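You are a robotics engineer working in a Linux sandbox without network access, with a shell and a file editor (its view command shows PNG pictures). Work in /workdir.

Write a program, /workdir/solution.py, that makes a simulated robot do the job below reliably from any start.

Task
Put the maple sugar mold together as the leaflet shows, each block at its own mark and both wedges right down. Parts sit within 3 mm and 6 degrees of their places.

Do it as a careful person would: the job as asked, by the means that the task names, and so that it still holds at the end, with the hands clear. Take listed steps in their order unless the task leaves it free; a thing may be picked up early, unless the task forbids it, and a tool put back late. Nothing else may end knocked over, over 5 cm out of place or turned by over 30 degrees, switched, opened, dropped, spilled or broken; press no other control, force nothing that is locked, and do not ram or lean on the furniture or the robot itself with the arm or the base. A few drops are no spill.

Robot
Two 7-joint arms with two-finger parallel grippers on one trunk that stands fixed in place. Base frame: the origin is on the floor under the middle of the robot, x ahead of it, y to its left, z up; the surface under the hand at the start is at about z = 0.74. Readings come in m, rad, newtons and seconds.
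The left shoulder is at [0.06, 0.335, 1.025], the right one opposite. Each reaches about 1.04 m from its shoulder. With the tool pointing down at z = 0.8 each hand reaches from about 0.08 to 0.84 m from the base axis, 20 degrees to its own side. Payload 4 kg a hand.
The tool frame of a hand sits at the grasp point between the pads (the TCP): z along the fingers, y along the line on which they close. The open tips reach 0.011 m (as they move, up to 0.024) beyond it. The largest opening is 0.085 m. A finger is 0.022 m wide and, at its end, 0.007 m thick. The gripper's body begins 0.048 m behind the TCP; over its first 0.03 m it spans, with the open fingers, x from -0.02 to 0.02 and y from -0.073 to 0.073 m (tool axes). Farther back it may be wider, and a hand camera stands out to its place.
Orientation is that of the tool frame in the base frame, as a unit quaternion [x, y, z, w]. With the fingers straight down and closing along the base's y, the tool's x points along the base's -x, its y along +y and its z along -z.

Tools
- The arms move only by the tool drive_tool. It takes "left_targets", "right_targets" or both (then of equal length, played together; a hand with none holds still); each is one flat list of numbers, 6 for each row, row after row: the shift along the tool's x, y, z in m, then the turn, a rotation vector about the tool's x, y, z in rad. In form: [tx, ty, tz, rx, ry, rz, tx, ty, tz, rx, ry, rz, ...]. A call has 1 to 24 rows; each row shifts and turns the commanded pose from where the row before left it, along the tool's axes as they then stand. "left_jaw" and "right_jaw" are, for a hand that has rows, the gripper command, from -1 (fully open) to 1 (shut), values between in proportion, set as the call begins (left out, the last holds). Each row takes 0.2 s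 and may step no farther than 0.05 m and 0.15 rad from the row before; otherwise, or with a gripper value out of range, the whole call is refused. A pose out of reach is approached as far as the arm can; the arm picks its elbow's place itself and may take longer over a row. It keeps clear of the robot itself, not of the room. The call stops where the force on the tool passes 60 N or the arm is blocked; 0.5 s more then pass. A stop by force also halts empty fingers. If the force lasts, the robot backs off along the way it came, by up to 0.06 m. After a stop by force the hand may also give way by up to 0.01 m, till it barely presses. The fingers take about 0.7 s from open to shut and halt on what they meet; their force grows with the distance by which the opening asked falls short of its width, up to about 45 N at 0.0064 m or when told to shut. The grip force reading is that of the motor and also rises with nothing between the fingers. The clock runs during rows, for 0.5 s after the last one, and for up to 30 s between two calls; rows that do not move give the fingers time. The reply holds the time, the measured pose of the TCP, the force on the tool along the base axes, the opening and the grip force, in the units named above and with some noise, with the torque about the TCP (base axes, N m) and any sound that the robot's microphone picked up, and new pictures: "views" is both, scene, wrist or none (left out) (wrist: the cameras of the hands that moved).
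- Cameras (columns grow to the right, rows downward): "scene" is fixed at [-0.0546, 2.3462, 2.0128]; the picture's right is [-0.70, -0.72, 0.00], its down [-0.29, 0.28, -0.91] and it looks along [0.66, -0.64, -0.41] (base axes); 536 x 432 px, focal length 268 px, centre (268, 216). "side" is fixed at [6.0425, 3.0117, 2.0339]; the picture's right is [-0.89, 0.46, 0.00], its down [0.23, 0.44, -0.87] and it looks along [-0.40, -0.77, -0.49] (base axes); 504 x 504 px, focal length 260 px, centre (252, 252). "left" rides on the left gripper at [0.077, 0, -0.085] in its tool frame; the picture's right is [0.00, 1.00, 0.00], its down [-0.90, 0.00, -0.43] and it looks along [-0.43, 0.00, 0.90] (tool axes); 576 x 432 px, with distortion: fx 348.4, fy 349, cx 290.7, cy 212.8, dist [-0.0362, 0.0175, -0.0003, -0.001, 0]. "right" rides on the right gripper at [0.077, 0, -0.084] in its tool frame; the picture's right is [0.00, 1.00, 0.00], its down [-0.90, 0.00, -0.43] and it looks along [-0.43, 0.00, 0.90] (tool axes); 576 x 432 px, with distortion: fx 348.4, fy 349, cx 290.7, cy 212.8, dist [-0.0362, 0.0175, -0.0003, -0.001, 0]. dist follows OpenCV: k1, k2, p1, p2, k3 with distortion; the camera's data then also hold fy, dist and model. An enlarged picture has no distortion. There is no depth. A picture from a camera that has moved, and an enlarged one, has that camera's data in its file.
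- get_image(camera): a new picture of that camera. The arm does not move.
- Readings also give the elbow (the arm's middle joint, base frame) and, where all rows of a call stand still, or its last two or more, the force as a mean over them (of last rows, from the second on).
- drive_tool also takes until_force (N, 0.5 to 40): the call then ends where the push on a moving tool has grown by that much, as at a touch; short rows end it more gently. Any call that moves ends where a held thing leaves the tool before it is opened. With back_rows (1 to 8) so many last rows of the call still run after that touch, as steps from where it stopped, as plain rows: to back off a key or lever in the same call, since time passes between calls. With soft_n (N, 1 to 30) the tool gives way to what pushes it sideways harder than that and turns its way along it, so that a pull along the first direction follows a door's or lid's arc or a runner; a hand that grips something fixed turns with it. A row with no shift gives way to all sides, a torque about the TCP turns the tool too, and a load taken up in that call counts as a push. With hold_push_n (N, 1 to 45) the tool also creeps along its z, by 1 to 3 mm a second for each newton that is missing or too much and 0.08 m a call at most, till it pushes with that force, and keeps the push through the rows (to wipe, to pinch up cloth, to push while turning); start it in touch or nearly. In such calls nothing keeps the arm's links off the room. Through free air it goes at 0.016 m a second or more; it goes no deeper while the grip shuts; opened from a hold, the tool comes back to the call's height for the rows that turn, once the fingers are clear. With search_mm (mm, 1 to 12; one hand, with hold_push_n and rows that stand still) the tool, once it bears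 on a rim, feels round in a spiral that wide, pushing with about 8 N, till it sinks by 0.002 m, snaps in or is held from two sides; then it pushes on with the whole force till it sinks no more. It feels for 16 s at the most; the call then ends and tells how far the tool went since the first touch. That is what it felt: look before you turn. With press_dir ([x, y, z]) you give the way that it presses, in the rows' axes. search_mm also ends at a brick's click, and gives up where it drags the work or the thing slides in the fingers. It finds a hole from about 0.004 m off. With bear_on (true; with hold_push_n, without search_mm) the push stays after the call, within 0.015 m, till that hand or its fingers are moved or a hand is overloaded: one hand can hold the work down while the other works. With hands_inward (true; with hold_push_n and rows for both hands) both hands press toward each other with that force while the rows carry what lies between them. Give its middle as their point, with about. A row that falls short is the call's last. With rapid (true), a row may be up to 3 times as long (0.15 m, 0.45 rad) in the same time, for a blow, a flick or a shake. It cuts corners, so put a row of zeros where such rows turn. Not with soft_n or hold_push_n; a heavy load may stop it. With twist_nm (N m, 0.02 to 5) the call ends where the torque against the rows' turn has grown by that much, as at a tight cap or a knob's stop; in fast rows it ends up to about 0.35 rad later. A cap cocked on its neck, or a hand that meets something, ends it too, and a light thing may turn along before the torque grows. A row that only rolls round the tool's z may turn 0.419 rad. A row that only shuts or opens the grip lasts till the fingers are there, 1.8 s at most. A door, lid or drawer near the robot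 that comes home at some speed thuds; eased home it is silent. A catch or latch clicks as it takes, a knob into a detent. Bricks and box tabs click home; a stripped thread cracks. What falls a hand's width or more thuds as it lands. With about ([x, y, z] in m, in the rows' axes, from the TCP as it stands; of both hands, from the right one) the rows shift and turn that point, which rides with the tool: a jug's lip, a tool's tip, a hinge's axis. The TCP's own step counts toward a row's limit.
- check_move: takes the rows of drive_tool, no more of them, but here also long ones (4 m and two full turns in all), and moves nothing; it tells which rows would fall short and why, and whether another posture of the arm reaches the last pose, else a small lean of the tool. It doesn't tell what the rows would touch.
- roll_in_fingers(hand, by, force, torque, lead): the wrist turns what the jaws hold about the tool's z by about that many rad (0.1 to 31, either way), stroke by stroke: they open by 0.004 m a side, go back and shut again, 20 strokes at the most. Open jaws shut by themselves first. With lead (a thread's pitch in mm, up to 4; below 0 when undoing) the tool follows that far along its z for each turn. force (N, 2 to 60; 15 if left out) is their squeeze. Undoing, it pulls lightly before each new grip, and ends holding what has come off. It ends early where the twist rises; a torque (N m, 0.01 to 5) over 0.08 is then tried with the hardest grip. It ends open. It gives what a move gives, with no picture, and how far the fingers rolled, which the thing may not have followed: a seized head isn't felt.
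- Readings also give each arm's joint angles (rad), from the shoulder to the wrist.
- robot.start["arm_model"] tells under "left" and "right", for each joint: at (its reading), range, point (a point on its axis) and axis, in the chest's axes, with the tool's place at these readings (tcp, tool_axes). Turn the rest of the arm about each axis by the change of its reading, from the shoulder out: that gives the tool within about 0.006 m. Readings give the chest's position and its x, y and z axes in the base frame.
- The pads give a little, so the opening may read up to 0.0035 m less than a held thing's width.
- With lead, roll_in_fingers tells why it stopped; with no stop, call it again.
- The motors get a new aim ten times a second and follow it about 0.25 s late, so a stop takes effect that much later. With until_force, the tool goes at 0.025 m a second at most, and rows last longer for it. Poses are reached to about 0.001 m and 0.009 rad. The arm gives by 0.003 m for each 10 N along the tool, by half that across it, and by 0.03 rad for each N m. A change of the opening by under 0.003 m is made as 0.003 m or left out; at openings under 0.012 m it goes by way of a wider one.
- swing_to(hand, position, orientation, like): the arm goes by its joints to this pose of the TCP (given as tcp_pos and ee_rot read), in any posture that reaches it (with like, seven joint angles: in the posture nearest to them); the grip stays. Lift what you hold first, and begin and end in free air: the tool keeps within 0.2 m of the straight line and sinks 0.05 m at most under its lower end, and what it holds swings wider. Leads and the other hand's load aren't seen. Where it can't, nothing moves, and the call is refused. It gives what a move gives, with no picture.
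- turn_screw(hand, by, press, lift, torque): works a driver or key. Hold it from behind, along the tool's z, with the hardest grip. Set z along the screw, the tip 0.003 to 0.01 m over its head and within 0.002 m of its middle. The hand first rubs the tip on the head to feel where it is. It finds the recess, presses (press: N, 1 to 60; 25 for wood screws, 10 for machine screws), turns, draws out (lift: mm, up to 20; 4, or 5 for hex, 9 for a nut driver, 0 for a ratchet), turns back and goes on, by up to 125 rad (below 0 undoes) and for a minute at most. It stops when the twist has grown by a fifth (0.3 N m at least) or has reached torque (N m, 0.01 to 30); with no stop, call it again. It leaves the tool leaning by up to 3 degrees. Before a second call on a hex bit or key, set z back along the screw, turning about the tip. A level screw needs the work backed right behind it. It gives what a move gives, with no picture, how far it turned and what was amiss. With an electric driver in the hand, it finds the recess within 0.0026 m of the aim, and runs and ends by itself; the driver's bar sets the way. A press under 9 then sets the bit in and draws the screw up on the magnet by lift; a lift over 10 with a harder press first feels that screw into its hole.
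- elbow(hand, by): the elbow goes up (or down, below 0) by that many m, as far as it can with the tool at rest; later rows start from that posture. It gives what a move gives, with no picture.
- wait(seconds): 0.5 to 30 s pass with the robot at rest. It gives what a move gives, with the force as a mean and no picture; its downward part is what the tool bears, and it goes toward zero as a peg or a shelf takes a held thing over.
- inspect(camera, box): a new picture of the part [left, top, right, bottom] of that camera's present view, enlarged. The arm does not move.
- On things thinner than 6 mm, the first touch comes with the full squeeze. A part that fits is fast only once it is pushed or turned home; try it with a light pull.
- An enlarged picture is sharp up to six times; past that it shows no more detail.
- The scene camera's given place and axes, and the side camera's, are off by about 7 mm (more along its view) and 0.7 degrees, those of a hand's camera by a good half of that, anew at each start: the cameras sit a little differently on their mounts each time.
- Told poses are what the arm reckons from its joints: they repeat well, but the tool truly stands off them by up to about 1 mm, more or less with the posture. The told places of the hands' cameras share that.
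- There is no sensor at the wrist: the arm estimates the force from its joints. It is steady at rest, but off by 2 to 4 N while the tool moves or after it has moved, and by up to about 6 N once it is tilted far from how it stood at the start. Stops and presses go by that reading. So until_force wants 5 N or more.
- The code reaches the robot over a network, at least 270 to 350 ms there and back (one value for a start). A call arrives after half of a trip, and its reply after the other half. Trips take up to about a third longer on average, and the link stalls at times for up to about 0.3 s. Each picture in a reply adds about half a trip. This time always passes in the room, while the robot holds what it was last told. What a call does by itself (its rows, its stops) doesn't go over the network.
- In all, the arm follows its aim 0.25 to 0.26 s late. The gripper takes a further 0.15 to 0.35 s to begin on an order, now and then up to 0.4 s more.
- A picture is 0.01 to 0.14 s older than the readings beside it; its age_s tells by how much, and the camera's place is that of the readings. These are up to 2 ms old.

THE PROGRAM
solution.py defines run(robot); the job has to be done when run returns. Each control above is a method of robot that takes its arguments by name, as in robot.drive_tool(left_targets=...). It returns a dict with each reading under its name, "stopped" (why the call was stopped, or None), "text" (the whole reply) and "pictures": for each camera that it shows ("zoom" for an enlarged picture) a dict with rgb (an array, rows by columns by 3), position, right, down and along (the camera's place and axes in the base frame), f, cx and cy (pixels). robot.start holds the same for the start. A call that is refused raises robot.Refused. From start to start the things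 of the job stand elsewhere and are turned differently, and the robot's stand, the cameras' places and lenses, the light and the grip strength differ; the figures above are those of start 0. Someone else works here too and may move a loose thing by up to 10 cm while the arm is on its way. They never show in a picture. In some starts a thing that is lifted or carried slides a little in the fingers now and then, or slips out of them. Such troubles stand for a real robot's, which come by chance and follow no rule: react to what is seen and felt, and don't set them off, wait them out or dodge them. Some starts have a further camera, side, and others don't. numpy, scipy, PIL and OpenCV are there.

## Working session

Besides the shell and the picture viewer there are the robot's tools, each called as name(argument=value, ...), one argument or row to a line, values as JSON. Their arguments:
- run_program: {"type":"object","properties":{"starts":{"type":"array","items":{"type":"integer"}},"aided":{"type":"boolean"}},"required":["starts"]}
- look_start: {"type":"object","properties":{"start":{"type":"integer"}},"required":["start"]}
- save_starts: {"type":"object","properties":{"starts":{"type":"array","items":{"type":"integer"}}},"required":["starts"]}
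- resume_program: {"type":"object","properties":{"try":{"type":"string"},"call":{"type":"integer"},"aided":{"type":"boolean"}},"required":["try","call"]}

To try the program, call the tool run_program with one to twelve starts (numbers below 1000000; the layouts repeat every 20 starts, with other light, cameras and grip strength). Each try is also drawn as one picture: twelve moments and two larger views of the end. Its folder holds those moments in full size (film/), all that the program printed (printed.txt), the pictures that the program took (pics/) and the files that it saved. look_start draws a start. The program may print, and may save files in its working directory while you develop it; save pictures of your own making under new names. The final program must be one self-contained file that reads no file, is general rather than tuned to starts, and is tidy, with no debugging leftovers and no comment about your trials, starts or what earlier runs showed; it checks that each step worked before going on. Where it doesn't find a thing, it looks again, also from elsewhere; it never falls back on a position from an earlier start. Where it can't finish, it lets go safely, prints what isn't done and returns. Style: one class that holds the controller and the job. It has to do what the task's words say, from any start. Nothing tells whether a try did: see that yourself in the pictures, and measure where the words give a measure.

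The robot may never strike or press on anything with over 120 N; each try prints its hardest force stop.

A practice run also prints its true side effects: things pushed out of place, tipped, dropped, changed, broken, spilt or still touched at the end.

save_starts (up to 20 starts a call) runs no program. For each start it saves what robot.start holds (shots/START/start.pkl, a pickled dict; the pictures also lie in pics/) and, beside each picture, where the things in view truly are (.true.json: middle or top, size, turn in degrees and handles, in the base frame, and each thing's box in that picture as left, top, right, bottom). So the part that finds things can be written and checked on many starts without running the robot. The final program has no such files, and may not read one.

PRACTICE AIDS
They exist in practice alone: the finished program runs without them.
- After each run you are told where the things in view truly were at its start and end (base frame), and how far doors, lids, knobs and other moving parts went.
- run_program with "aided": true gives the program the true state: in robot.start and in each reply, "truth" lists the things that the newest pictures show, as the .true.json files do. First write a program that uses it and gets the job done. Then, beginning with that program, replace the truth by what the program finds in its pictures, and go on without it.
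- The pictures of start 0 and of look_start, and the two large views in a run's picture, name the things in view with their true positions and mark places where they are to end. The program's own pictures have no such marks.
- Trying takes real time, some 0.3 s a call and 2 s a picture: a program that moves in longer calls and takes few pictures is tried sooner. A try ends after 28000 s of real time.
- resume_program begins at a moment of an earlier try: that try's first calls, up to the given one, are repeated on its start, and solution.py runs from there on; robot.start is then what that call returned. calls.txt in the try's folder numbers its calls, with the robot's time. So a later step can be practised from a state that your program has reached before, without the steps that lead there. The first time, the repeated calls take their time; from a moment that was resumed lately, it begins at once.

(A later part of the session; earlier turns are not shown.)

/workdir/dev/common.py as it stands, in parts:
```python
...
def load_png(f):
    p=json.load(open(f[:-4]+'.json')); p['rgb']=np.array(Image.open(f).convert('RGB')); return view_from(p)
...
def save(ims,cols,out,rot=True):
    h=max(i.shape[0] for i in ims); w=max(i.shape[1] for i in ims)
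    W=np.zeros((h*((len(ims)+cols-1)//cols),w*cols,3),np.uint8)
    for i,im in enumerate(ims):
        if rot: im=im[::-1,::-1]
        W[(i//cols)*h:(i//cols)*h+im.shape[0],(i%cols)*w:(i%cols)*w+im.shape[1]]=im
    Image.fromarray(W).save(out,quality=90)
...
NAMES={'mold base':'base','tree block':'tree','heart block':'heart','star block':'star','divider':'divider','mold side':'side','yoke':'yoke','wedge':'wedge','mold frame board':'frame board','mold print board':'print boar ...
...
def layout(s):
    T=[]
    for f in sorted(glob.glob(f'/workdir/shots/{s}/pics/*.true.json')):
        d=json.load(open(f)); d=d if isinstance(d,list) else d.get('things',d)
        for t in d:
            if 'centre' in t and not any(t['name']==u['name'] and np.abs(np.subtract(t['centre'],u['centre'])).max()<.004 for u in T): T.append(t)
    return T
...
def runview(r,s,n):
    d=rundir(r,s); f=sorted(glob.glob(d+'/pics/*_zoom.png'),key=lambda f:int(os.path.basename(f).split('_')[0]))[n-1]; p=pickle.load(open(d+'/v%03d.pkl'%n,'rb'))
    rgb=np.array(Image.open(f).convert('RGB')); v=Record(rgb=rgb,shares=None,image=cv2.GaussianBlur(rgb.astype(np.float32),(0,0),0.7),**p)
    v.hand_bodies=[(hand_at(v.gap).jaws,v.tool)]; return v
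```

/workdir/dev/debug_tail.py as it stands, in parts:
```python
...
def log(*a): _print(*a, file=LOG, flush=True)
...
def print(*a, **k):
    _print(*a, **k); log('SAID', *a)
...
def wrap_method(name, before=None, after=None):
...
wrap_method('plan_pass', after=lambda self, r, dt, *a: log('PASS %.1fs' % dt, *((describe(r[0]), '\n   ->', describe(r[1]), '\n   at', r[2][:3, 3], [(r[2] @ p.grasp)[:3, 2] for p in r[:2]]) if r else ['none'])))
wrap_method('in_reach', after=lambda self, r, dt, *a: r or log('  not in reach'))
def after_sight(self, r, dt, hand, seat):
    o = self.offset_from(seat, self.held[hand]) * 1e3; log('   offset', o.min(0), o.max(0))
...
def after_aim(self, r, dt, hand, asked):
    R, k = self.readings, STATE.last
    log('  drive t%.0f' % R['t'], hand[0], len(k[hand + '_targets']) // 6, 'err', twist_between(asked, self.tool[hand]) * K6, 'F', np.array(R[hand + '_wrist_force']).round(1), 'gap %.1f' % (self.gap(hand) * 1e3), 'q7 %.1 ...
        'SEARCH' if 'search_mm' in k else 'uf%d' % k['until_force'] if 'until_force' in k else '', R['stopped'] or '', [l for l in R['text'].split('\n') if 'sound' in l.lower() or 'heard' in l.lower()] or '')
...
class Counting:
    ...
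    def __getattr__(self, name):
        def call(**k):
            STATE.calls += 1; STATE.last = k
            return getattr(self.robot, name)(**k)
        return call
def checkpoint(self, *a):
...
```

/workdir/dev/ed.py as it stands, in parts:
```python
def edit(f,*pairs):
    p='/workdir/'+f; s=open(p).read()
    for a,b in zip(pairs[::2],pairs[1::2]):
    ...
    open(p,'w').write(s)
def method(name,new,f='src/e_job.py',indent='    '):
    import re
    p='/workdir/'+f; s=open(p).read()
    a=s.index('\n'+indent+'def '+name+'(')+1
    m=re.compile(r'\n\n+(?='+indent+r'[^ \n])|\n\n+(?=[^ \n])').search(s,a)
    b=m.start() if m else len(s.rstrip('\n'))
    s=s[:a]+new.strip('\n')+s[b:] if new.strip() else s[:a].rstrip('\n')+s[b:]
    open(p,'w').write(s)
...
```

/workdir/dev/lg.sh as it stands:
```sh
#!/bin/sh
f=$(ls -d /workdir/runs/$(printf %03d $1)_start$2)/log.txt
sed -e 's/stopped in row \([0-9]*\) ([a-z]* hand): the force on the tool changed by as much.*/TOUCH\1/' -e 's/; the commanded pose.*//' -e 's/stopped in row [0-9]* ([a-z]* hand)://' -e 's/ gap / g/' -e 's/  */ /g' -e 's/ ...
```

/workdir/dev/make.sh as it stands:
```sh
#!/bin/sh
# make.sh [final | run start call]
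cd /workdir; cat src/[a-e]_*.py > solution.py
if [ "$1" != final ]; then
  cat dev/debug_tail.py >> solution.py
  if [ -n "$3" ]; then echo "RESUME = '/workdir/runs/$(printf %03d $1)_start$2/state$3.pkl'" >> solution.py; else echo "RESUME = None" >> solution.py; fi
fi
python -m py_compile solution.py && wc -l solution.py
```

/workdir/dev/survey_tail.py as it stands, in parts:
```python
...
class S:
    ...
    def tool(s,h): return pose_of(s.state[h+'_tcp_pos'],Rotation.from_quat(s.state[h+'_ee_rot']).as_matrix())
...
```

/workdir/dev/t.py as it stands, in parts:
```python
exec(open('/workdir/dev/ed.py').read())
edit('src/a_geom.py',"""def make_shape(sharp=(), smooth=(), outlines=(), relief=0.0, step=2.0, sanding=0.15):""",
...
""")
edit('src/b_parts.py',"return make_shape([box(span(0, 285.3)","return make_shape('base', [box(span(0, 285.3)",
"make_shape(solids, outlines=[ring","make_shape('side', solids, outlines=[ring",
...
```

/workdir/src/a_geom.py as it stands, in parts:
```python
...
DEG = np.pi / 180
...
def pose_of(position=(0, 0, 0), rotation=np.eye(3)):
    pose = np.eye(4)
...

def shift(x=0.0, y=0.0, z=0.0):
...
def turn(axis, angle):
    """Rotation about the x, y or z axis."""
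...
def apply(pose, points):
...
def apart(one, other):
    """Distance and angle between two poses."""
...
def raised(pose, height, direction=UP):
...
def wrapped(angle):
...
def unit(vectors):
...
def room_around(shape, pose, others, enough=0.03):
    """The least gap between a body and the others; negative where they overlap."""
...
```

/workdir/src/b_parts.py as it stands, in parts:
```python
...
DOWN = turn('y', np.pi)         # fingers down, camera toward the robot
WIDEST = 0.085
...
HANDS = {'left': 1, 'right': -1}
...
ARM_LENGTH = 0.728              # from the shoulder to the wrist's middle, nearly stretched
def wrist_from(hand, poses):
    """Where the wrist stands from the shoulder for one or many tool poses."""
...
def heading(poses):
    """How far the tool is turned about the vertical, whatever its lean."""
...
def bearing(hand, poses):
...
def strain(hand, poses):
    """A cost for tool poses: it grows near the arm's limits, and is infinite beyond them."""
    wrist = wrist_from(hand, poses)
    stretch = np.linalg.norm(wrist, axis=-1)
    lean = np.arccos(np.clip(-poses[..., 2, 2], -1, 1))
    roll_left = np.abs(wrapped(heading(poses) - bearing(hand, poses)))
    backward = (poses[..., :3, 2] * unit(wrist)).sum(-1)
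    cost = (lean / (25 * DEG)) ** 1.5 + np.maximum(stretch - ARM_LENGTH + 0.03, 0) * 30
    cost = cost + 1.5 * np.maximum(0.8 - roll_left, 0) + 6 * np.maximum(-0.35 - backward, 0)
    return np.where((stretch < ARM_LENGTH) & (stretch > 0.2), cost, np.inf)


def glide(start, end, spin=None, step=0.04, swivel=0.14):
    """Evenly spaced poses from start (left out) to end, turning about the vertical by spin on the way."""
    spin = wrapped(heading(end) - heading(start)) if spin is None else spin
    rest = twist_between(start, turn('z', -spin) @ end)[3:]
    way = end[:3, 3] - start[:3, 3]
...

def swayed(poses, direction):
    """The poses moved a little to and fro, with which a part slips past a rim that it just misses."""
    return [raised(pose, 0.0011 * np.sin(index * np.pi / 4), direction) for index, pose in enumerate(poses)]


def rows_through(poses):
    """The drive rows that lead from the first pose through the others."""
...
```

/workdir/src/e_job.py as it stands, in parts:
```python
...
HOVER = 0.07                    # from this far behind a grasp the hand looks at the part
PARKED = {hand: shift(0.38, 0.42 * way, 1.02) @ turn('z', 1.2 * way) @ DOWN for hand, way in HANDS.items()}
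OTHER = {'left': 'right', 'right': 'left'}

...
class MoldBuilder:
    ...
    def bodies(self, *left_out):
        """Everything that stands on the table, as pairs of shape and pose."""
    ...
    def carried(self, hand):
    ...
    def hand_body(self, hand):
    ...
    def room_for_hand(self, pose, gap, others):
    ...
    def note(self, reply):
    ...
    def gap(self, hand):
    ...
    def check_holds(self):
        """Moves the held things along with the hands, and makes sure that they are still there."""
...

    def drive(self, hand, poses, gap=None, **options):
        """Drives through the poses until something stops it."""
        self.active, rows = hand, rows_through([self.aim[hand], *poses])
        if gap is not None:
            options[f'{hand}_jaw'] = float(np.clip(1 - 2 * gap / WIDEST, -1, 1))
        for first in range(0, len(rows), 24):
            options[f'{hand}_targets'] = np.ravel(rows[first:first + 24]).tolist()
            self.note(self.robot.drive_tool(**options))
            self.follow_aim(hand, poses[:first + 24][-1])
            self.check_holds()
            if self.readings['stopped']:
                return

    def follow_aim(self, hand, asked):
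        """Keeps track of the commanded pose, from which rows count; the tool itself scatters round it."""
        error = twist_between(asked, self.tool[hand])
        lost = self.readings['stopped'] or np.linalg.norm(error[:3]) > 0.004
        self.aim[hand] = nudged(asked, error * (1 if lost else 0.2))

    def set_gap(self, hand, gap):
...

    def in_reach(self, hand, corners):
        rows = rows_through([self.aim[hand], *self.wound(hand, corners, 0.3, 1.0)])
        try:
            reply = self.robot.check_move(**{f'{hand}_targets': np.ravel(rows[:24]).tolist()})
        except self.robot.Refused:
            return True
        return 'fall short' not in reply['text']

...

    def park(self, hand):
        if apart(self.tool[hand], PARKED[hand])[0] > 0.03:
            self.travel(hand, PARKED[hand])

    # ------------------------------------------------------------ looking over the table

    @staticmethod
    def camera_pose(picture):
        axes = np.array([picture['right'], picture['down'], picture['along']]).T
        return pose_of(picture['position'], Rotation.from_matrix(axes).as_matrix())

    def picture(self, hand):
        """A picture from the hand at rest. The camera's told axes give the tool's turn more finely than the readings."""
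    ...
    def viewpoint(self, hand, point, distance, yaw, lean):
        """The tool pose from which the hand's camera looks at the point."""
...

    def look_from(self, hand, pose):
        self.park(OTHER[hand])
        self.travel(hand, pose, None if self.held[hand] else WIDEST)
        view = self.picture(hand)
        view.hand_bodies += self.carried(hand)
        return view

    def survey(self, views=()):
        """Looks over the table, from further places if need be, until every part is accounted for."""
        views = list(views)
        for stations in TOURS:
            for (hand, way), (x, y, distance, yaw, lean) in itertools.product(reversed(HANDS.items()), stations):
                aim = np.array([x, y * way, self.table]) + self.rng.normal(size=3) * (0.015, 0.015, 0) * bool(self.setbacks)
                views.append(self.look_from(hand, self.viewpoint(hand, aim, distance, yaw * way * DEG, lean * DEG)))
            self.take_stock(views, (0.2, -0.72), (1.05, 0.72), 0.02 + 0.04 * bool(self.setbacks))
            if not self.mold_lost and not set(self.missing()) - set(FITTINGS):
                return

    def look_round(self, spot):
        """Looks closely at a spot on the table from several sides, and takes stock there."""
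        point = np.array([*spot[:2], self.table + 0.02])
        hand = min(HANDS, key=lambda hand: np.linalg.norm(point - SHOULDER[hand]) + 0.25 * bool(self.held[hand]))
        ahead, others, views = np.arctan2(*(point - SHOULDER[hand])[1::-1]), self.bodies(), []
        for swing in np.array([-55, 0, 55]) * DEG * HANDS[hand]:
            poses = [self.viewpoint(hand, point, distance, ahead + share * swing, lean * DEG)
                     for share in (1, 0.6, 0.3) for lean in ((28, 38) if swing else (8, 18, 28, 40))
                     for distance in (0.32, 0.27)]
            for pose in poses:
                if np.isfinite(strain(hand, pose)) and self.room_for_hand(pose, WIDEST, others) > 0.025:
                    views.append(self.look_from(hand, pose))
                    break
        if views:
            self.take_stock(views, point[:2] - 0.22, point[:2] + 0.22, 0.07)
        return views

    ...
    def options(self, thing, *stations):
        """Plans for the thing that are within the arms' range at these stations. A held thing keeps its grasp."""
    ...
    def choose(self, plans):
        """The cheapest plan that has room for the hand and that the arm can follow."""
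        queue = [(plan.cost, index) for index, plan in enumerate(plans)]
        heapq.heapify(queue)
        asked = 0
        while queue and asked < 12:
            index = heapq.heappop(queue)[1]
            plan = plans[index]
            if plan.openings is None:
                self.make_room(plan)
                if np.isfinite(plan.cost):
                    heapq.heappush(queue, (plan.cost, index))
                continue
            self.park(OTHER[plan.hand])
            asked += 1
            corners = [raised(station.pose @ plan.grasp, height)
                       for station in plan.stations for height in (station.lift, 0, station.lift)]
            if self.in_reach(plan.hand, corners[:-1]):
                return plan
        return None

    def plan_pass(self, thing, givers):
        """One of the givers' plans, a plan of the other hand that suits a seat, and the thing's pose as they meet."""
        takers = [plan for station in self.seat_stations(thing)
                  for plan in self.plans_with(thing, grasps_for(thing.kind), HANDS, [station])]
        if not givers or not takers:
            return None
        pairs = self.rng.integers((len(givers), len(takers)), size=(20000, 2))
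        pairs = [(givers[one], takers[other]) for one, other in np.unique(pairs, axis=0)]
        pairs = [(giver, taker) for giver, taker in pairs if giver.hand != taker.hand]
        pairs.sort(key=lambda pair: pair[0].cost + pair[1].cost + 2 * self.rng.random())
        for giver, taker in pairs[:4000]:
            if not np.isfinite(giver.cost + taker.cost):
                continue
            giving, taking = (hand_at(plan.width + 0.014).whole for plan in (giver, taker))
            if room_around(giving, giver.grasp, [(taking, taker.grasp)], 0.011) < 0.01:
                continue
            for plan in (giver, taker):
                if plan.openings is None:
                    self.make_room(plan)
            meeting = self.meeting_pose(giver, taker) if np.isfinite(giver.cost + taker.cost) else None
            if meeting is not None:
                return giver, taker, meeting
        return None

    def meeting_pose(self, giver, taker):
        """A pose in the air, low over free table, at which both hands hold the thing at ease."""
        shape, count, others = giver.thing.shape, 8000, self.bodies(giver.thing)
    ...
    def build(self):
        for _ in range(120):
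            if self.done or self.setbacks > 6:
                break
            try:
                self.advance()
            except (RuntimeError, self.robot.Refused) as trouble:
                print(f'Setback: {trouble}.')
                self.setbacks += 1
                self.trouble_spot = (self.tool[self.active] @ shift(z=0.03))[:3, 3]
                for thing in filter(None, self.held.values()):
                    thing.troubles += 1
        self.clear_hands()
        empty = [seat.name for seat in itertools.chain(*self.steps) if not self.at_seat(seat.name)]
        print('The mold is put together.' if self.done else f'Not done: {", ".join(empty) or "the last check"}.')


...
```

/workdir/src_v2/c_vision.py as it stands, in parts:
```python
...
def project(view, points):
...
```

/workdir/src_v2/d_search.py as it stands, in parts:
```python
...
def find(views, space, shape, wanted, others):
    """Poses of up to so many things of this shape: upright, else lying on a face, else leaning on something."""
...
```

```bash
cd /workdir && cp -r src src_v3 && cat > /tmp/e1.py <<'EOF'
exec(open('/workdir/dev/ed.py').read())
E='src/e_job.py'
method('drive', '''
    def drive(self, hand, poses, gap=None, **options):
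        """Drives through the poses until something stops the hand or it falls short."""
        self.active, rows = hand, rows_through([self.aim[hand], *poses])
        if gap is not None:
            options[f'{hand}_jaw'] = float(np.clip(1 - 2 * gap / WIDEST, -1, 1))
        for first in range(0, len(rows), 24):
            options[f'{hand}_targets'] = np.ravel(rows[first:first + 24]).tolist()
            self.note(self.robot.drive_tool(**options))
            asked = poses[:first + 24][-1]
            self.follow_aim(hand, asked)
            self.check_holds()
            if self.readings['stopped'] or not self.is_near(hand, asked):
                return

    def is_near(self, hand, pose):
        distance, angle = apart(self.tool[hand], pose)
        return distance < 0.02 and angle < 0.15
''')
edit(E, "        lost = self.readings['stopped'] or np.linalg.norm(error[:3]) > 0.004\n",
        "        lost = self.readings['stopped'] or np.linalg.norm(error[:3]) > 0.004 or np.linalg.norm(error[3:]) > 0.05\n")
method('wound', '''
    def spins(self, hand, target):
        """Two ways round the vertical to the target; first the one that seems to keep the last joint in its range."""
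        start = self.tool[hand]
        spins = wrapped(heading(target) - heading(start)) + 2 * np.pi * np.array([0, -1, 1])
        swing = wrapped(bearing(hand, target) - bearing(hand, start))
        rolls = self.readings[f'{hand}_joint angles'][6] - HANDS[hand] * (spins - swing)
        return spins[np.argsort(0.15 * np.abs(spins) + 3 * np.maximum(np.abs(rolls) - 2.9, 0))[:2]]
''')
method('in_reach', '''
    def can_follow(self, hand, way, then=()):
        """Asks the robot whether the arm can go along the way, and then through some more poses."""
        stride = int(np.ceil(len(way) / (24 - len(then))))
        rows = rows_through([self.aim[hand], *way[::-stride][::-1], *then])
        try:
            return 'fall short' not in self.robot.check_move(**{f'{hand}_targets': np.ravel(rows).tolist()})['text']
        except self.robot.Refused:
            return False

    def can_work_at(self, hand, pose, before):
        """Whether the arm can get to the pose by way of the one before it, with some turn of the wrist to spare."""
        start, then = self.tool[hand], [pose, pose @ turn('z', 0.1), pose @ turn('z', -0.1)]
        vias = [[before], [upright(raised(start, 0.05)), upright(before), before]]
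        return any(self.can_follow(hand, way_through([start, *corners], spin), then)
                   for corners in vias for spin in self.spins(hand, before))
''')
method('travel', '''
    def clear_ways(self, hand, target, gap):
        """Ways on which the hand and what it holds keep clear of everything: the low and roomy ones first."""
        start, thing = self.tool[hand], self.held[hand]
        others = self.bodies() + self.hand_body(OTHER[hand]) + self.carried(OTHER[hand])
        opening = max(self.gap(hand), gap or 0)

        def room(pose):
            least = self.room_for_hand(pose, opening, others)
            if thing:
                lowest = apply(pose @ thing.grip, thing.shape.corners)[:, 2].min() - self.table
                least = min(least, lowest, room_around(thing.shape, pose @ thing.grip, others))
            return least

        def aloft(pose, height, inward):
            pose = raised(pose, max(height - pose[2, 3], 0))
            wrist = wrist_from(hand, pose)
            spare = np.hypot(*wrist[:2]) - np.sqrt(max((ARM_LENGTH - 0.008) ** 2 - wrist[2] ** 2, 0.1))
            return raised(pose, -max(spare, inward), unit(wrist * [1, 1, 0])) if height > 0 else pose

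        needed, tight = min(0.015, 0.9 * room(start), 0.9 * room(target)), []
        styles = ((0, False), (0, True), (0.06, False), (0.15, False), (0.1, True))
        for (inward, erect), spin in itertools.product(styles, self.spins(hand, target)):
            for height in [0] * (not inward) + list(self.table + np.arange(0.07, 0.32, 0.02)):
                up, over = aloft(start, height, inward), aloft(target, height, inward)
                across = [aloft(upright(pose), height, inward) for pose in (start, target)] if erect else []
                way = way_through([start, up, *across, over, target], spin)
                tight.append((min(map(room, way)), way))
                if tight[-1][0] >= needed:
                    yield tight.pop()[1]
                    break
        tight.sort(key=lambda entry: -entry[0])
        yield from (way for least, way in tight[:8] if least > min(needed, 0.002) - 0.002)

    def try_travel(self, hand, target, gap=None):
        """Goes to the target if there is a clear way that the arm can follow, and tells whether there was."""
        way = next((way for way in self.clear_ways(hand, target, gap) if self.can_follow(hand, way)), None)
        if way:
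            self.drive(hand, way, gap)
            if not self.is_near(hand, target):
                raise RuntimeError(f'the {hand} hand was held up on its way')
        return bool(way)

    def travel(self, hand, target, gap=None):
        if not self.try_travel(hand, target, gap):
            raise RuntimeError(f'there is no clear way for the {hand} hand')
''')
method('park', '''
    def park(self, hand):
        """Takes the hand out of the way. An arm that has wound itself up is lifted and swung there by its joints."""
        rest = PARKED[hand]
        if apart(self.tool[hand], rest)[0] < 0.03 or self.try_travel(hand, rest):
            return
        self.travel(hand, pose_of(rest[:3, 3], self.tool[hand][:3, :3]))
        self.note(self.robot.swing_to(hand=hand, position=rest[:3, 3].tolist(), like=PARKED_JOINTS,
                                      orientation=Rotation.from_matrix(rest[:3, :3]).as_quat().tolist()))
        self.aim[hand] = self.tool[hand]
        self.check_holds()
''')
method('look_from', '''
    def look_from(self, hand, poses):
        """A list with the view from the first of the poses that the hand can get to; empty if it gets to none."""
        self.park(OTHER[hand])
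        if not any(self.try_travel(hand, pose, None if self.held[hand] else WIDEST) for pose in poses):
            return []
        view = self.picture(hand)
        view.hand_bodies += self.carried(hand)
        return [view]
''')
edit(E, '''                aim = np.array([x, y * way, self.table]) + self.rng.normal(size=3) * (0.015, 0.015, 0) * bool(self.setbacks)
                views.append(self.look_from(hand, self.viewpoint(hand, aim, distance, yaw * way * DEG, lean * DEG)))
''', '''                aim = np.array([x, y * way, self.table]) + self.rng.normal(size=3) * (scatter, scatter, 0)
                views += self.look_from(hand, [self.viewpoint(hand, aim, distance, yaw * way * DEG, lean * DEG)])
''', '''        views = list(views)
''', '''        views, scatter = list(views), 0.015 * bool(self.setbacks)
''', '''            for pose in poses:
                if np.isfinite(strain(hand, pose)) and self.room_for_hand(pose, WIDEST, others) > 0.025:
                    views.append(self.look_from(hand, pose))
                    break
''', '''            poses = [pose for pose in poses
                     if np.isfinite(strain(hand, pose)) and self.room_for_hand(pose, WIDEST, others) > 0.025]
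            views += self.look_from(hand, poses[::max(1, len(poses) // 4)])
''', '''            corners = [raised(station.pose @ plan.grasp, height)
                       for station in plan.stations for height in (station.lift, 0, station.lift)]
            if self.in_reach(plan.hand, corners[:-1]):
                return plan
''', '''            tools = [(station.pose @ plan.grasp, station.lift) for station in plan.stations]
            if all(self.can_work_at(plan.hand, tool, raised(tool, lift)) for tool, lift in tools):
                return plan
''', '''        for giver, taker in pairs[:4000]:
            if not np.isfinite(giver.cost + taker.cost):
''', '''        asked = 0
        for giver, taker in pairs[:4000]:
            if asked > 12 or not np.isfinite(giver.cost + taker.cost):
''', '''            if meeting is not None:
                return giver, taker, meeting
''', '''            if meeting is not None:
                asked += 1
                tools = [(plan.hand, meeting @ plan.grasp) for plan in (giver, taker)]
                if all(self.can_work_at(hand, tool, tool @ shift(z=-HOVER)) for hand, tool in tools):
                    return giver, taker, meeting
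''', '''OTHER = {'left''', '''PARKED_JOINTS = [0.0, 0.2, -0.4, 1.7, 0.1, 1.3, 2.0]
OTHER = {'left''', 'range(120)', 'range(160)', 'self.setbacks > 6', 'self.setbacks > 9')
edit('src/b_parts.py', '''    cost = cost + 1.5 * np.maximum(0.8 - roll_left, 0) + 6 * np.maximum(-0.35 - backward, 0)
    return np.where((stretch < ARM_LENGTH) & (stretch > 0.2), cost, np.inf)
''', '''    cost = cost + 1.5 * np.maximum(0.8 - roll_left, 0) + 6 * np.maximum(-0.35 - backward, 0)
    return np.where((stretch < ARM_LENGTH) & (stretch > 0.26), cost + 20 * np.maximum(0.34 - stretch, 0), np.inf)


def upright(pose):
    """The tool pose without its lean."""
    return shift(*pose[:3, 3]) @ turn('z', heading(pose)) @ DOWN
''', '''def swayed(''', '''def way_through(corners, spin):
    """Poses from the first corner (left out) through the others, turning by spin on the middle stretch."""
    stretches = list(zip(corners, corners[1:]))
    return [pose for index, (start, end) in enumerate(stretches) if end is not start
            for pose in glide(start, end, spin if index == len(stretches) // 2 else None)]


def swayed(''')
edit('dev/debug_tail.py', "wrap_method('in_reach', after=lambda self, r, dt, *a: r or log('  not in reach'))\n", '',
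 "            return getattr(self.robot, name)(**k)\n", """            r = getattr(self.robot, name)(**k)
            if name == 'check_move' and 'fall short' in r['text']: log('  CHECK', r['text'][:6], r['text'][r['text'].find('('):][:200], 'of', len(list(k.values())[0]) // 6)
            if name == 'swing_to': log('  SWING', r['text'][:300])
            return r
""", "'q7 %.1f' % R[hand + '_joint angles'][6]", "'q', np.round(R[hand + '_joint angles'], 1) if len(k[hand + '_targets']) > 36 and 'until_force' not in k else ''")
EOF
python /tmp/e1.py && python - <<'EOF'
exec(open('/workdir/dev/common.py').read())
for p in (PARKED['left'], shift(.5,0,.8)@turn('z',2.)@turn('y',-.5)@DOWN):
    print(heading(p), heading(upright(p)), upright(p)[:3,2])
EOF
dev/make.sh 18 2 426
```

```text
1.2 1.2 [ 0.  0. -1.]
2.0 2.0 [-0.  0. -1.]
1817 solution.py
```

```bash
cd /workdir && python - <<'EOF'
exec(open('/workdir/dev/ed.py').read())
edit('src/b_parts.py', "enumerate(stretches) if end is not start\n", "enumerate(stretches)\n")
EOF
dev/make.sh 18 2 426
```

```text
1817 solution.py
```

resume_program(
  try="runs/018_start2",
  call=426,
)

```text
start 2: the program ran to its end; ended at 1088 s after 196 calls; force stops 0; side effects: none; picture: runs/019_start2/film.png
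truly, at the start (base frame, m): mold base middle [0.583, -0.117, 0.771], turned 179.0 degrees; tree block middle [0.476, -0.469, 0.76], turned 178.0 degrees; heart block middle [0.516, -0.282, 0.757], turned 90.0 degrees; star block middle [0.507, -0.405, 0.76], turned -90.0 degrees; divider middle [0.61, -0.345, 0.783], turned -90.0 degrees; divider middle [0.61, -0.405, 0.783], turned -90.0 degrees; divider middle [0.61, -0.465, 0.783], turned -90.0 degrees; mold side middle [0.485, 0.2, 0.773], turned -90.0 degrees; yoke middle [0.62, 0.337, 0.768], turned -43.0 degrees; wedge middle [0.66, 0.235, 0.781], turned -90.0 degrees; mold side middle [0.537, 0.2, 0.773], turned 90.0 degrees; yoke middle [0.692, 0.076, 0.751], turned -132.0 degrees; wedge middle [0.66, 0.165, 0.781], turned -90.0 degrees; mold frame board middle [0.575, 0.2, 0.76], turned -90.0 degrees; mold print board middle [0.565, -0.405, 0.752], turned -90.0 degrees
truly, at the end (base frame, m): mold base middle [0.487, -0.059, 0.771], turned 180.0 degrees; tree block middle [0.546, -0.062, 0.767], turned 179.0 degrees; heart block middle [0.488, -0.062, 0.767], turned -180.0 degrees; star block middle [0.429, -0.061, 0.767], turned -180.0 degrees; divider middle [0.4, -0.061, 0.788], turned 180.0 degrees; divider middle [0.516, -0.062, 0.788], turned 180.0 degrees; divider middle [0.459, -0.062, 0.788], turned -180.0 degrees; mold side middle [0.488, -0.025, 0.78], turned 179.0 degrees; yoke middle [0.6, -0.06, 0.793], turned 180.0 degrees; wedge middle [0.601, -0.013, 0.804], turned 179.0 degrees; mold side middle [0.487, -0.099, 0.78], turned -1.0 degrees; yoke middle [0.375, -0.057, 0.793], turned 179.0 degrees; wedge middle [0.376, -0.011, 0.804], turned 179.0 degrees; battery charger middle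 [0.46, 0.68, 0.89], turned 90.0 degrees; mold print board middle [0.565, -0.405, 0.752], turned -90.0 degrees; mold frame board middle [0.575, 0.2, 0.76], turned -90.0 degrees
Setback: the left hand was held up on its way.
The mold is put together.
seated 12 t 1087.6 cpu 15
```

```bash
cd /workdir; dev/lg.sh 19 2 | head -60 | cut -c1-260; dev/lg.sh 19 2 | grep 'CHECK \|SWING'
```

```text
CHECKPOINT 427
CHOOSE none of 0 0.0s
 CHECK left h (row 7: joint 4 at its end (1 is at the shoulder); short by 0.004 m and 0.087 rad; another posture of the arm reaches the last pose) of 18
PASS 0.9s yoke left [] cost 0.00 tip [3.77 23.94 34.74] dir [1. 0.01 0.01] w 18 [] lean [] 
 -> yoke right ['star-end yoke'] cost 2.28 tip [0. -42. 36.5] dir [0. -0. -1.] w 22 [32.] lean [0.] 
 at [0.63 0.23 0.83] [array([0.05, -0.86, -0.5 ]), array([0.23, 0.51, -0.83])]
HAND_OVER
 CHECK left h (row 11: joint 4, 6 at its end (1 is at the shoulder); short by 0.006 m and 0.262 rad; another posture of the arm reaches the last pose) of 24
 drive t787 l 21 err [5.17 -8.74 -0.15 6.37 0.1 7.64] F [-1.2 -0.1 1.5] g18.0 q [-0.8 1.4 -1.4 1.4 0.5 0.9 3. ] the arm was blocked (upper arm on something outside)
SAID Setback: the left hand was held up on its way.
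 at try_travel:1079 < travel:1083 < hand_over:1499 < deliver:1493 < advance:1670 < build:1693
CHECKPOINT 433
RECOVER
 drive t789 l 5 err [0.1 -0.9 -0.6 -0.01 0.05 0.1 ] F [-1.3 -0.3 0.3] g18.0 q 
 drive t794 l 18 err [-0.1 -0.1 1.2 -0.16 0.44 0.06] F [0.3 0.1 -1.3] g18.0 q [-1.3 0.3 -1.3 1.8 0.3 1.3 1.8] 
 drive t800 r 24 err [0.38 0.63 0.85 -0.03 0.23 0.07] F [-1.8 2.9 -0.4] g85.3 q [0.3 0.8 -0.3 0.9 0. 1.4 -1.6] 
 drive t802 r 7 err [-0.15 0.61 1. 0.14 0.26 -0.15] F [-2.3 0.6 0.1] g85.3 q [0.5 1. -0.1 0.7 -0.1 1.3 -2.4] 
 pic 101 right
 drive t807 r 7 err [-0.03 -0.02 1.95 0.4 0.13 -0.21] F [-3.5 0.1 -0.8] g85.3 q [0.8 0.8 0.1 1. -0.1 1.1 -3.1] 
 pic 102 right
 CHECK right (row 7: joint 4 at its end (1 is at the shoulder); short by 0.002 m and 0.07 rad; another posture of the arm reaches the last pose) of 22
 CHECK right (row 5: joint 7 at its end (1 is at the shoulder); short by 0.011 m and 0.105 rad; another posture of the arm reaches the last pose) of 7
 CHECK right (row 19: joint 4 at its end (1 is at the shoulder); short by 0.003 m and 0.07 rad; another posture of the arm reaches the last pose) of 24
 CHECK right (row 4: joint 7 at its end (1 is at the shoulder); short by 0.003 m and 0.035 rad; another posture of the arm reaches the last pose) of 11
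 CHECK right (row 11: joint 4, 6 at its end (1 is at the shoulder); short by 0.001 m and 0.07 rad; another posture of the arm reaches the last pose) of 23
 CHECK right (row 7: joint 7 at its end (1 is at the shoulder); short by 0.008 m and 0.087 rad; another posture of the arm reaches the last pose) of 9
 drive t816 r 24 err [0.34 0.5 0.61 0.3 0.35 0.29] F [-1.3 -0.3 0. ] g85.3 q [0.6 0.8 -0.3 1. 0.1 1.6 -0.5] 
 drive t822 r 24 err [0.09 0.15 0.8 -0.02 0.16 0.2 ] F [-3. 2.2 -1.1] g85.3 q [0.5 0.9 -0.9 1.1 0.8 1.3 2. ] 
 drive t823 r 2 err [0.85 -0.04 1. -0.01 0.27 0.09] F [-1.3 -0.7 -0.1] g85.3 q 
 pic 103 right
 check ed-edge side None 0.93 17 [0.2 -0.2 -0.8] [0.3 0.6 -0.8]
 check er the heart None 0.00 0 [0. 0. 0.] [0. 0. 0.]
 check ter the tree None 0.00 0 [0. 0. 0.] [0. 0. 0.]
 check tree block None 0.00 0 [0. 0. 0.] [0. 0. 0.]
 check heart block None 0.00 0 [0. 0. 0.] [0. 0. 0.]
 check star block None 0.00 0 [0. 0. 0.] [0. 0. 0.]
 check in-edge side None 0.00 0 [0. 0. 0.] [0. 0. 0.]
 check ter the star None 0.00 0 [0. 0. 0.] [0. 0. 0.]
STOCK 1s missing {} lost False table 0.7402
CHECKPOINT 457
CHOOSE none of 0 0.0s
 CHECK left h (row 11: the arm would meet the other arm; short by 0.019 m and 0.035 rad; no clear posture reaches the last pose from here; it does with the tool turned by [-0.262, -0.052, 0.0] rad about the base ax of 20
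 CHECK left h (row 7: the arm would meet the other arm; short by 0.027 m and 0.209 rad; no clear posture reaches the last pose from here; it does with the tool turned by [-0.262, -0.052, 0.0] rad about the base axe of 24
 CHECK left h (row 4: the arm would meet the other arm; short by 0.025 m and 0.035 rad; no clear posture reaches the last pose from here; it does with the tool turned by [-0.262, -0.052, 0.0] rad about the base axe of 15
 CHECK left h (row 4: the arm would meet the other arm; short by 0.005 m and 0.035 rad; no clear posture reaches the last pose from here; it does with the tool turned by [-0.262, -0.052, 0.0] rad about the base axe of 18
 CHECK left h (row 15: the arm would meet the other arm; short by 0.01 m and 0.017 rad; another posture of the arm reaches the last pose) of 18
 CHECK left h (row 6: the arm would meet the other arm; short by 0.018 m and 0.157 rad; another posture of the arm reaches the last pose) of 24
 CHECK left h (row 5: the arm would meet the other arm; short by 0.069 m and 0.122 rad; another posture of the arm reaches the last pose) of 15
 CHECK left h (row 5: the arm would meet the other arm; short by 0.026 m and 0.209 rad; another posture of the arm reaches the last pose) of 18
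 CHECK right (row 3: joint 4 at its end (1 is at the shoulder); short by 0.002 m and 0.052 rad; another posture of the arm reaches the last pose) of 18
 CHECK right (row 9: joint 7 at its end (1 is at the shoulder); short by 0.016 m and 0.244 rad; another posture of the arm reaches the last pose) of 17
 CHECK right (row 1: joint 4 at its end (1 is at the shoulder); short by 0.018 m and 0.087 rad; another posture of the arm reaches the last pose) of 19
 CHECK right (row 1: joint 4 at its end (1 is at the shoulder); short by 0.018 m and 0.087 rad; another posture of the arm reaches the last pose) of 18
 CHECK left h (row 8: the arm would meet the other arm; short by 0.014 m and 0.262 rad; another posture of the arm reaches the last pose) of 23
PASS 0.2s yoke left [] cost 0.31 tip [3.77 23.94 34.74] dir [1. 0.01 0.01] w 18 [] lean [] 
 -> yoke right ['star-end yoke'] cost 2.34 tip [0. -42. 36.5] dir [0. -0. -1.] w 22 [32.] lean [0.] 
 at [0.51 0.18 0.83] [array([-0.05, -0.85, -0.52]), array([0.49, 0.45, -0.75])]
HAND_OVER
 drive t836 r 18 err [0.6 -0.7 -0.6 0.29 0.22 0.1 ] F [-2.3 -0.6 -1.1] g85.3 q [-1. 0.2 -0.8 1.8 0.1 1.2 2.1] 
 drive t842 l 24 err [0.71 -0.73 -0.11 0.13 0.18 -0.19] F [-0.6 0.2 0.7] g18.0 q [0. 0.8 -0.4 1.3 0.3 1.7 -1.1] 
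 CHECK left h (row 7: joint 4 at its end (1 is at the shoulder); short by 0.004 m and 0.087 rad; another posture of the arm reaches the last pose) of 18
 CHECK left h (row 11: joint 4, 6 at its end (1 is at the shoulder); short by 0.006 m and 0.262 rad; another posture of the arm reaches the last pose) of 24
 CHECK right (row 7: joint 4 at its end (1 is at the shoulder); short by 0.002 m and 0.07 rad; another posture of the arm reaches the last pose) of 22
 CHECK right (row 5: joint 7 at its end (1 is at the shoulder); short by 0.011 m and 0.105 rad; another posture of the arm reaches the last pose) of 7
 CHECK right (row 19: joint 4 at its end (1 is at the shoulder); short by 0.003 m and 0.07 rad; another posture of the arm reaches the last pose) of 24
 CHECK right (row 4: joint 7 at its end (1 is at the shoulder); short by 0.003 m and 0.035 rad; another posture of the arm reaches the last pose) of 11
 CHECK right (row 11: joint 4, 6 at its end (1 is at the shoulder); short by 0.001 m and 0.07 rad; another posture of the arm reaches the last pose) of 23
 CHECK right (row 7: joint 7 at its end (1 is at the shoulder); short by 0.008 m and 0.087 rad; another posture of the arm reaches the last pose) of 9
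 CHECK left h (row 11: the arm would meet the other arm; short by 0.019 m and 0.035 rad; no clear posture reaches the last pose from here; it does with the tool turned by [-0.262, -0.052, 0.0] rad about the base ax of 20
 CHECK left h (row 7: the arm would meet the other arm; short by 0.027 m and 0.209 rad; no clear posture reaches the last pose from here; it does with the tool turned by [-0.262, -0.052, 0.0] rad about the base axe of 24
 CHECK left h (row 4: the arm would meet the other arm; short by 0.025 m and 0.035 rad; no clear posture reaches the last pose from here; it does with the tool turned by [-0.262, -0.052, 0.0] rad about the base axe of 15
 CHECK left h (row 4: the arm would meet the other arm; short by 0.005 m and 0.035 rad; no clear posture reaches the last pose from here; it does with the tool turned by [-0.262, -0.052, 0.0] rad about the base axe of 18
 CHECK left h (row 15: the arm would meet the other arm; short by 0.01 m and 0.017 rad; another posture of the arm reaches the last pose) of 18
 CHECK left h (row 6: the arm would meet the other arm; short by 0.018 m and 0.157 rad; another posture of the arm reaches the last pose) of 24
 CHECK left h (row 5: the arm would meet the other arm; short by 0.069 m and 0.122 rad; another posture of the arm reaches the last pose) of 15
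 CHECK left h (row 5: the arm would meet the other arm; short by 0.026 m and 0.209 rad; another posture of the arm reaches the last pose) of 18
 CHECK right (row 3: joint 4 at its end (1 is at the shoulder); short by 0.002 m and 0.052 rad; another posture of the arm reaches the last pose) of 18
 CHECK right (row 9: joint 7 at its end (1 is at the shoulder); short by 0.016 m and 0.244 rad; another posture of the arm reaches the last pose) of 17
 CHECK right (row 1: joint 4 at its end (1 is at the shoulder); short by 0.018 m and 0.087 rad; another posture of the arm reaches the last pose) of 19
 CHECK right (row 1: joint 4 at its end (1 is at the shoulder); short by 0.018 m and 0.087 rad; another posture of the arm reaches the last pose) of 18
 CHECK left h (row 8: the arm would meet the other arm; short by 0.014 m and 0.262 rad; another posture of the arm reaches the last pose) of 23
```

```bash
cd /workdir && python - <<'EOF'
from PIL import Image
import glob
fs=['shots/2/pics/000_scene.png']+glob.glob('shots/2/pics/000_side.png')+['shots/0/pics/000_scene.png','shots/0/pics/000_side.png']
ims=[Image.open(f).convert('RGB') for f in fs]
print(fs,[i.size for i in ims])
ims=[i.resize((int(i.width*1.5),int(i.height*1.5)),Image.LANCZOS) for i in ims]
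W=Image.new('RGB',(1608,1500))
for k,i in enumerate(ims[:4]): W.paste(i,((k%2)*804,(k//2)*750))
W.save('pics/t.jpg',quality=90)
EOF
python - <<'EOF'
exec(open('/workdir/dev/common.py').read())
for s in range(20):
    T=layout(s)
    print(s,[(t['name'][:14],t['centre'],t.get('size')) for t in T if t['name'] not in NAMES and 'leaflet' not in t['name']])
EOF
```

```text
['shots/2/pics/000_scene.png', 'shots/2/pics/000_side.png', 'shots/0/pics/000_scene.png', 'shots/0/pics/000_side.png'] [(536, 432), (504, 504), (536, 432), (504, 504)]
0 []
1 []
2 []
3 []
4 []
5 []
6 []
7 []
8 []
9 []
10 []
11 []
12 []
13 []
14 []
15 []
16 []
17 []
18 []
19 []
```

View /workdir/pics/t.jpg

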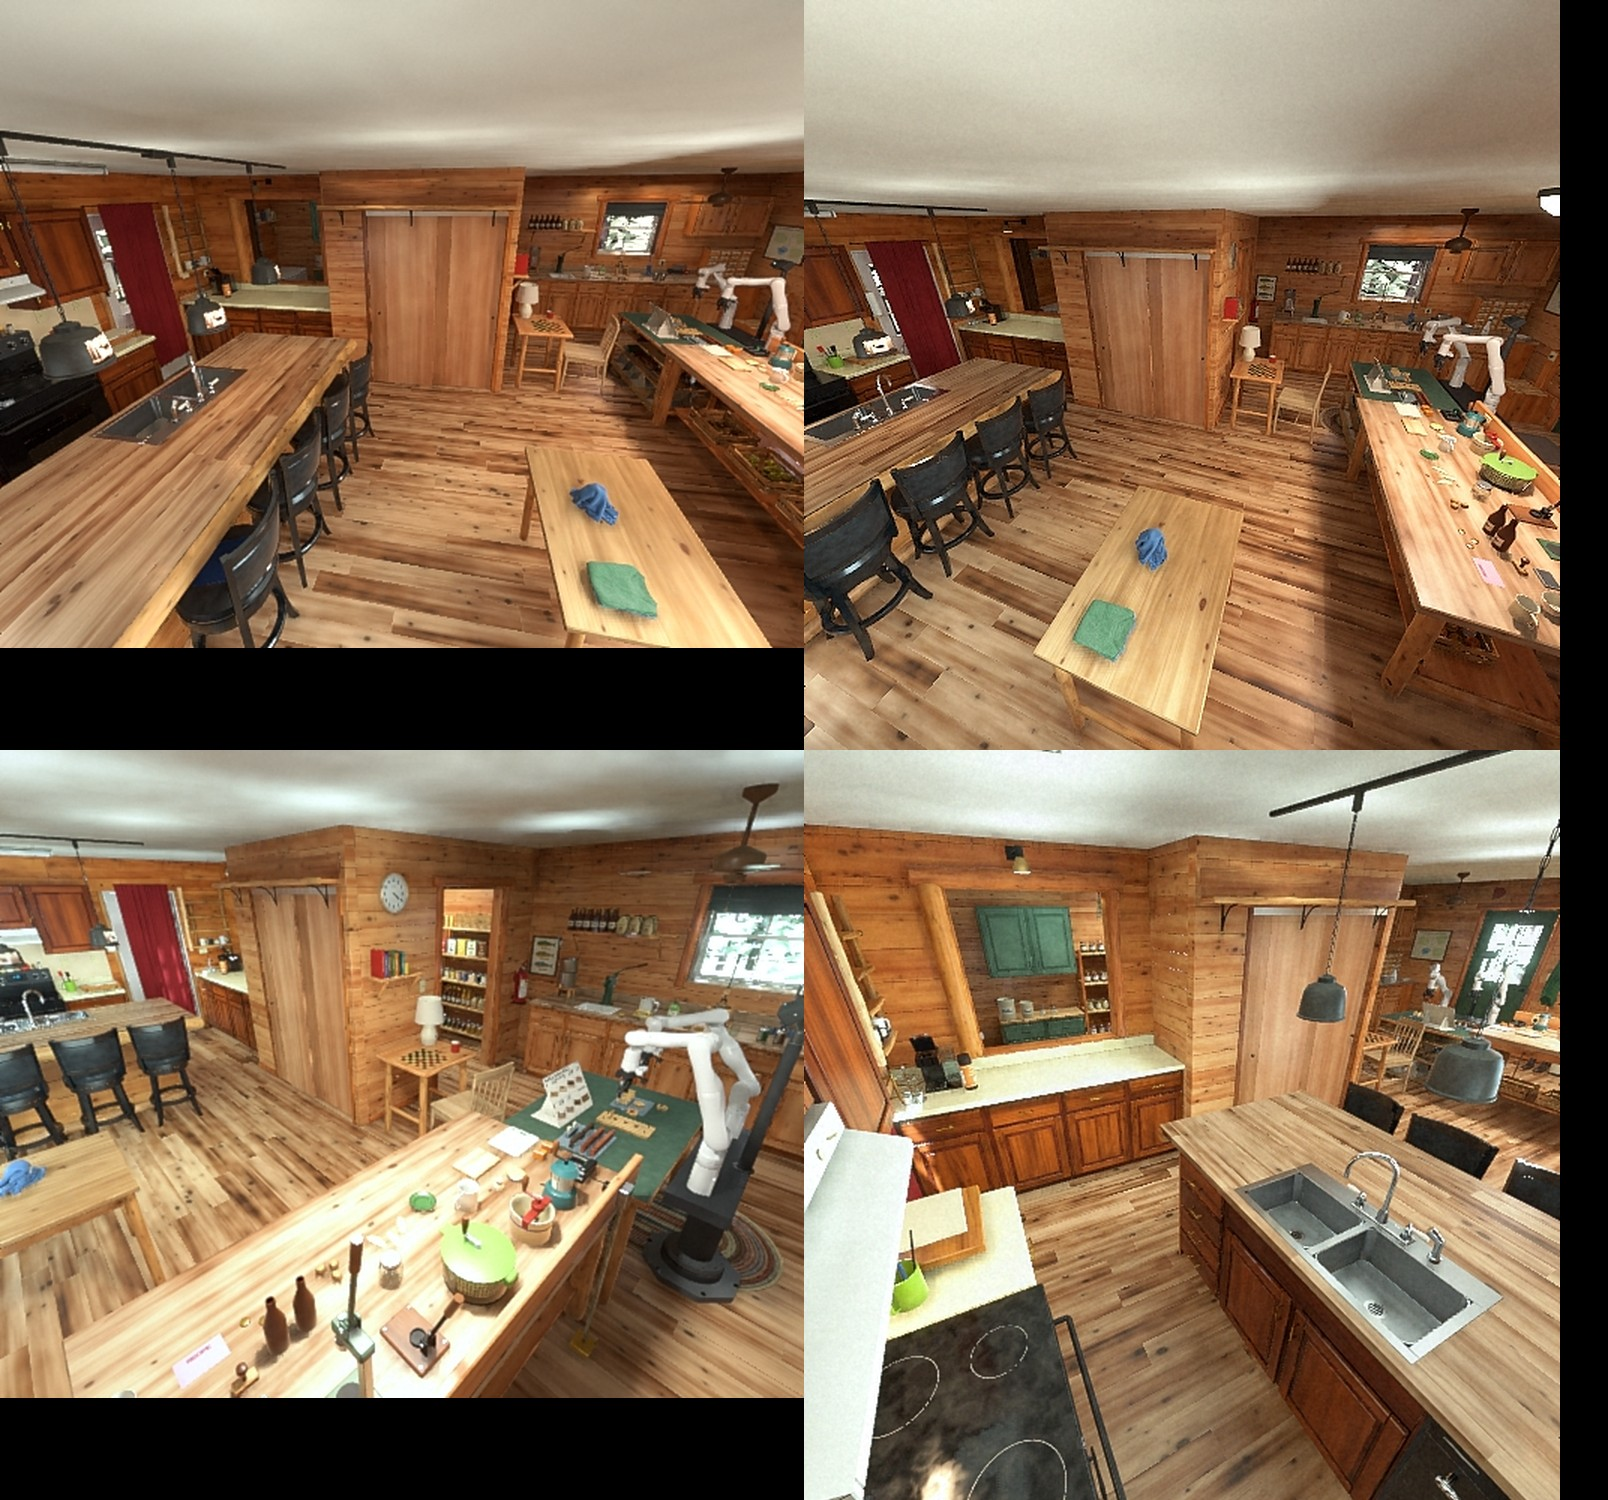

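```bash
cd /workdir && python - <<'EOF'
exec(open('/workdir/dev/common.py').read())
ims=[]
def draw(v,y0,x0,k,crop=None):
    im=cv2.resize(v.rgb,None,fx=k,fy=k,interpolation=cv2.INTER_CUBIC)
    for a,b in [((x0,y0,.74),(x0,y0,1.05)),((x0,y0,.85),(1.05,y0,.85)),((x0,y0,1.02),(x0,y0+.6,1.02)),((x0,y0,.74),(1.05,y0,.74))]:
        pts=np.linspace(a,b,20); ok=apply(inverse(v.camera),pts)[:,2]>.05
        for u in project(v,pts[ok]): cv2.circle(im,tuple(((u+.5)*k).astype(int).tolist()),2,(0,255,255),-1)
    return im
v=load_png('shots/0/pics/000_scene.png'); ims.append(draw(v,.65,.27,4)[1000:1560,1300:2050])
for n in (6,10):
    ims.append(draw(runview(18,2,n),.55,.27,1.3)[::-1,::-1].copy())
ims.append(draw(runview(18,0,10),.65,.27,1.3)[::-1,::-1].copy())
save(ims,2,'pics/t.jpg',rot=False)
import pickle
for s in (0,2,3,7,11,12):
    f=sorted(glob.glob(f'runs/018_start{s}/state*.pkl'),key=lambda f:int(f.split('state')[1][:-4]))[2]
    o=pickle.load(open(f,'rb'))[0]['outline']
    H=lambda x:min((-c-a*x)/b for a,b,c in o if b>0.3)
    print(s,[round(H(x),3) for x in (.4,.6,.8)], [round(max((-c-a*x)/b for a,b,c in o if b<-0.3),3) for x in (.4,.6,.8)], round(max((-c)/a for a,b,c in o if a<-0.3),3))
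EOF
```

```text
0 [np.float64(0.605), np.float64(0.607), np.float64(0.608)] [np.float64(-0.632), np.float64(-0.632), np.float64(-0.632)] 0.238
2 [np.float64(0.504), np.float64(0.504), np.float64(0.502)] [np.float64(-0.711), np.float64(-0.732), np.float64(-0.732)] 0.24
3 [np.float64(0.504), np.float64(0.504), np.float64(0.502)] [np.float64(-0.703), np.float64(-0.732), np.float64(-0.692)] 0.248
7 [np.float64(0.601), np.float64(0.603), np.float64(0.601)] [np.float64(-0.632), np.float64(-0.632), np.float64(-0.632)] 0.238
11 [np.float64(0.653), np.float64(0.655), np.float64(0.654)] [np.float64(-0.584), np.float64(-0.583), np.float64(-0.581)] 0.25
12 [np.float64(0.604), np.float64(0.604), np.float64(0.602)] [np.float64(-0.632), np.float64(-0.632), np.float64(-0.632)] 0.25
```

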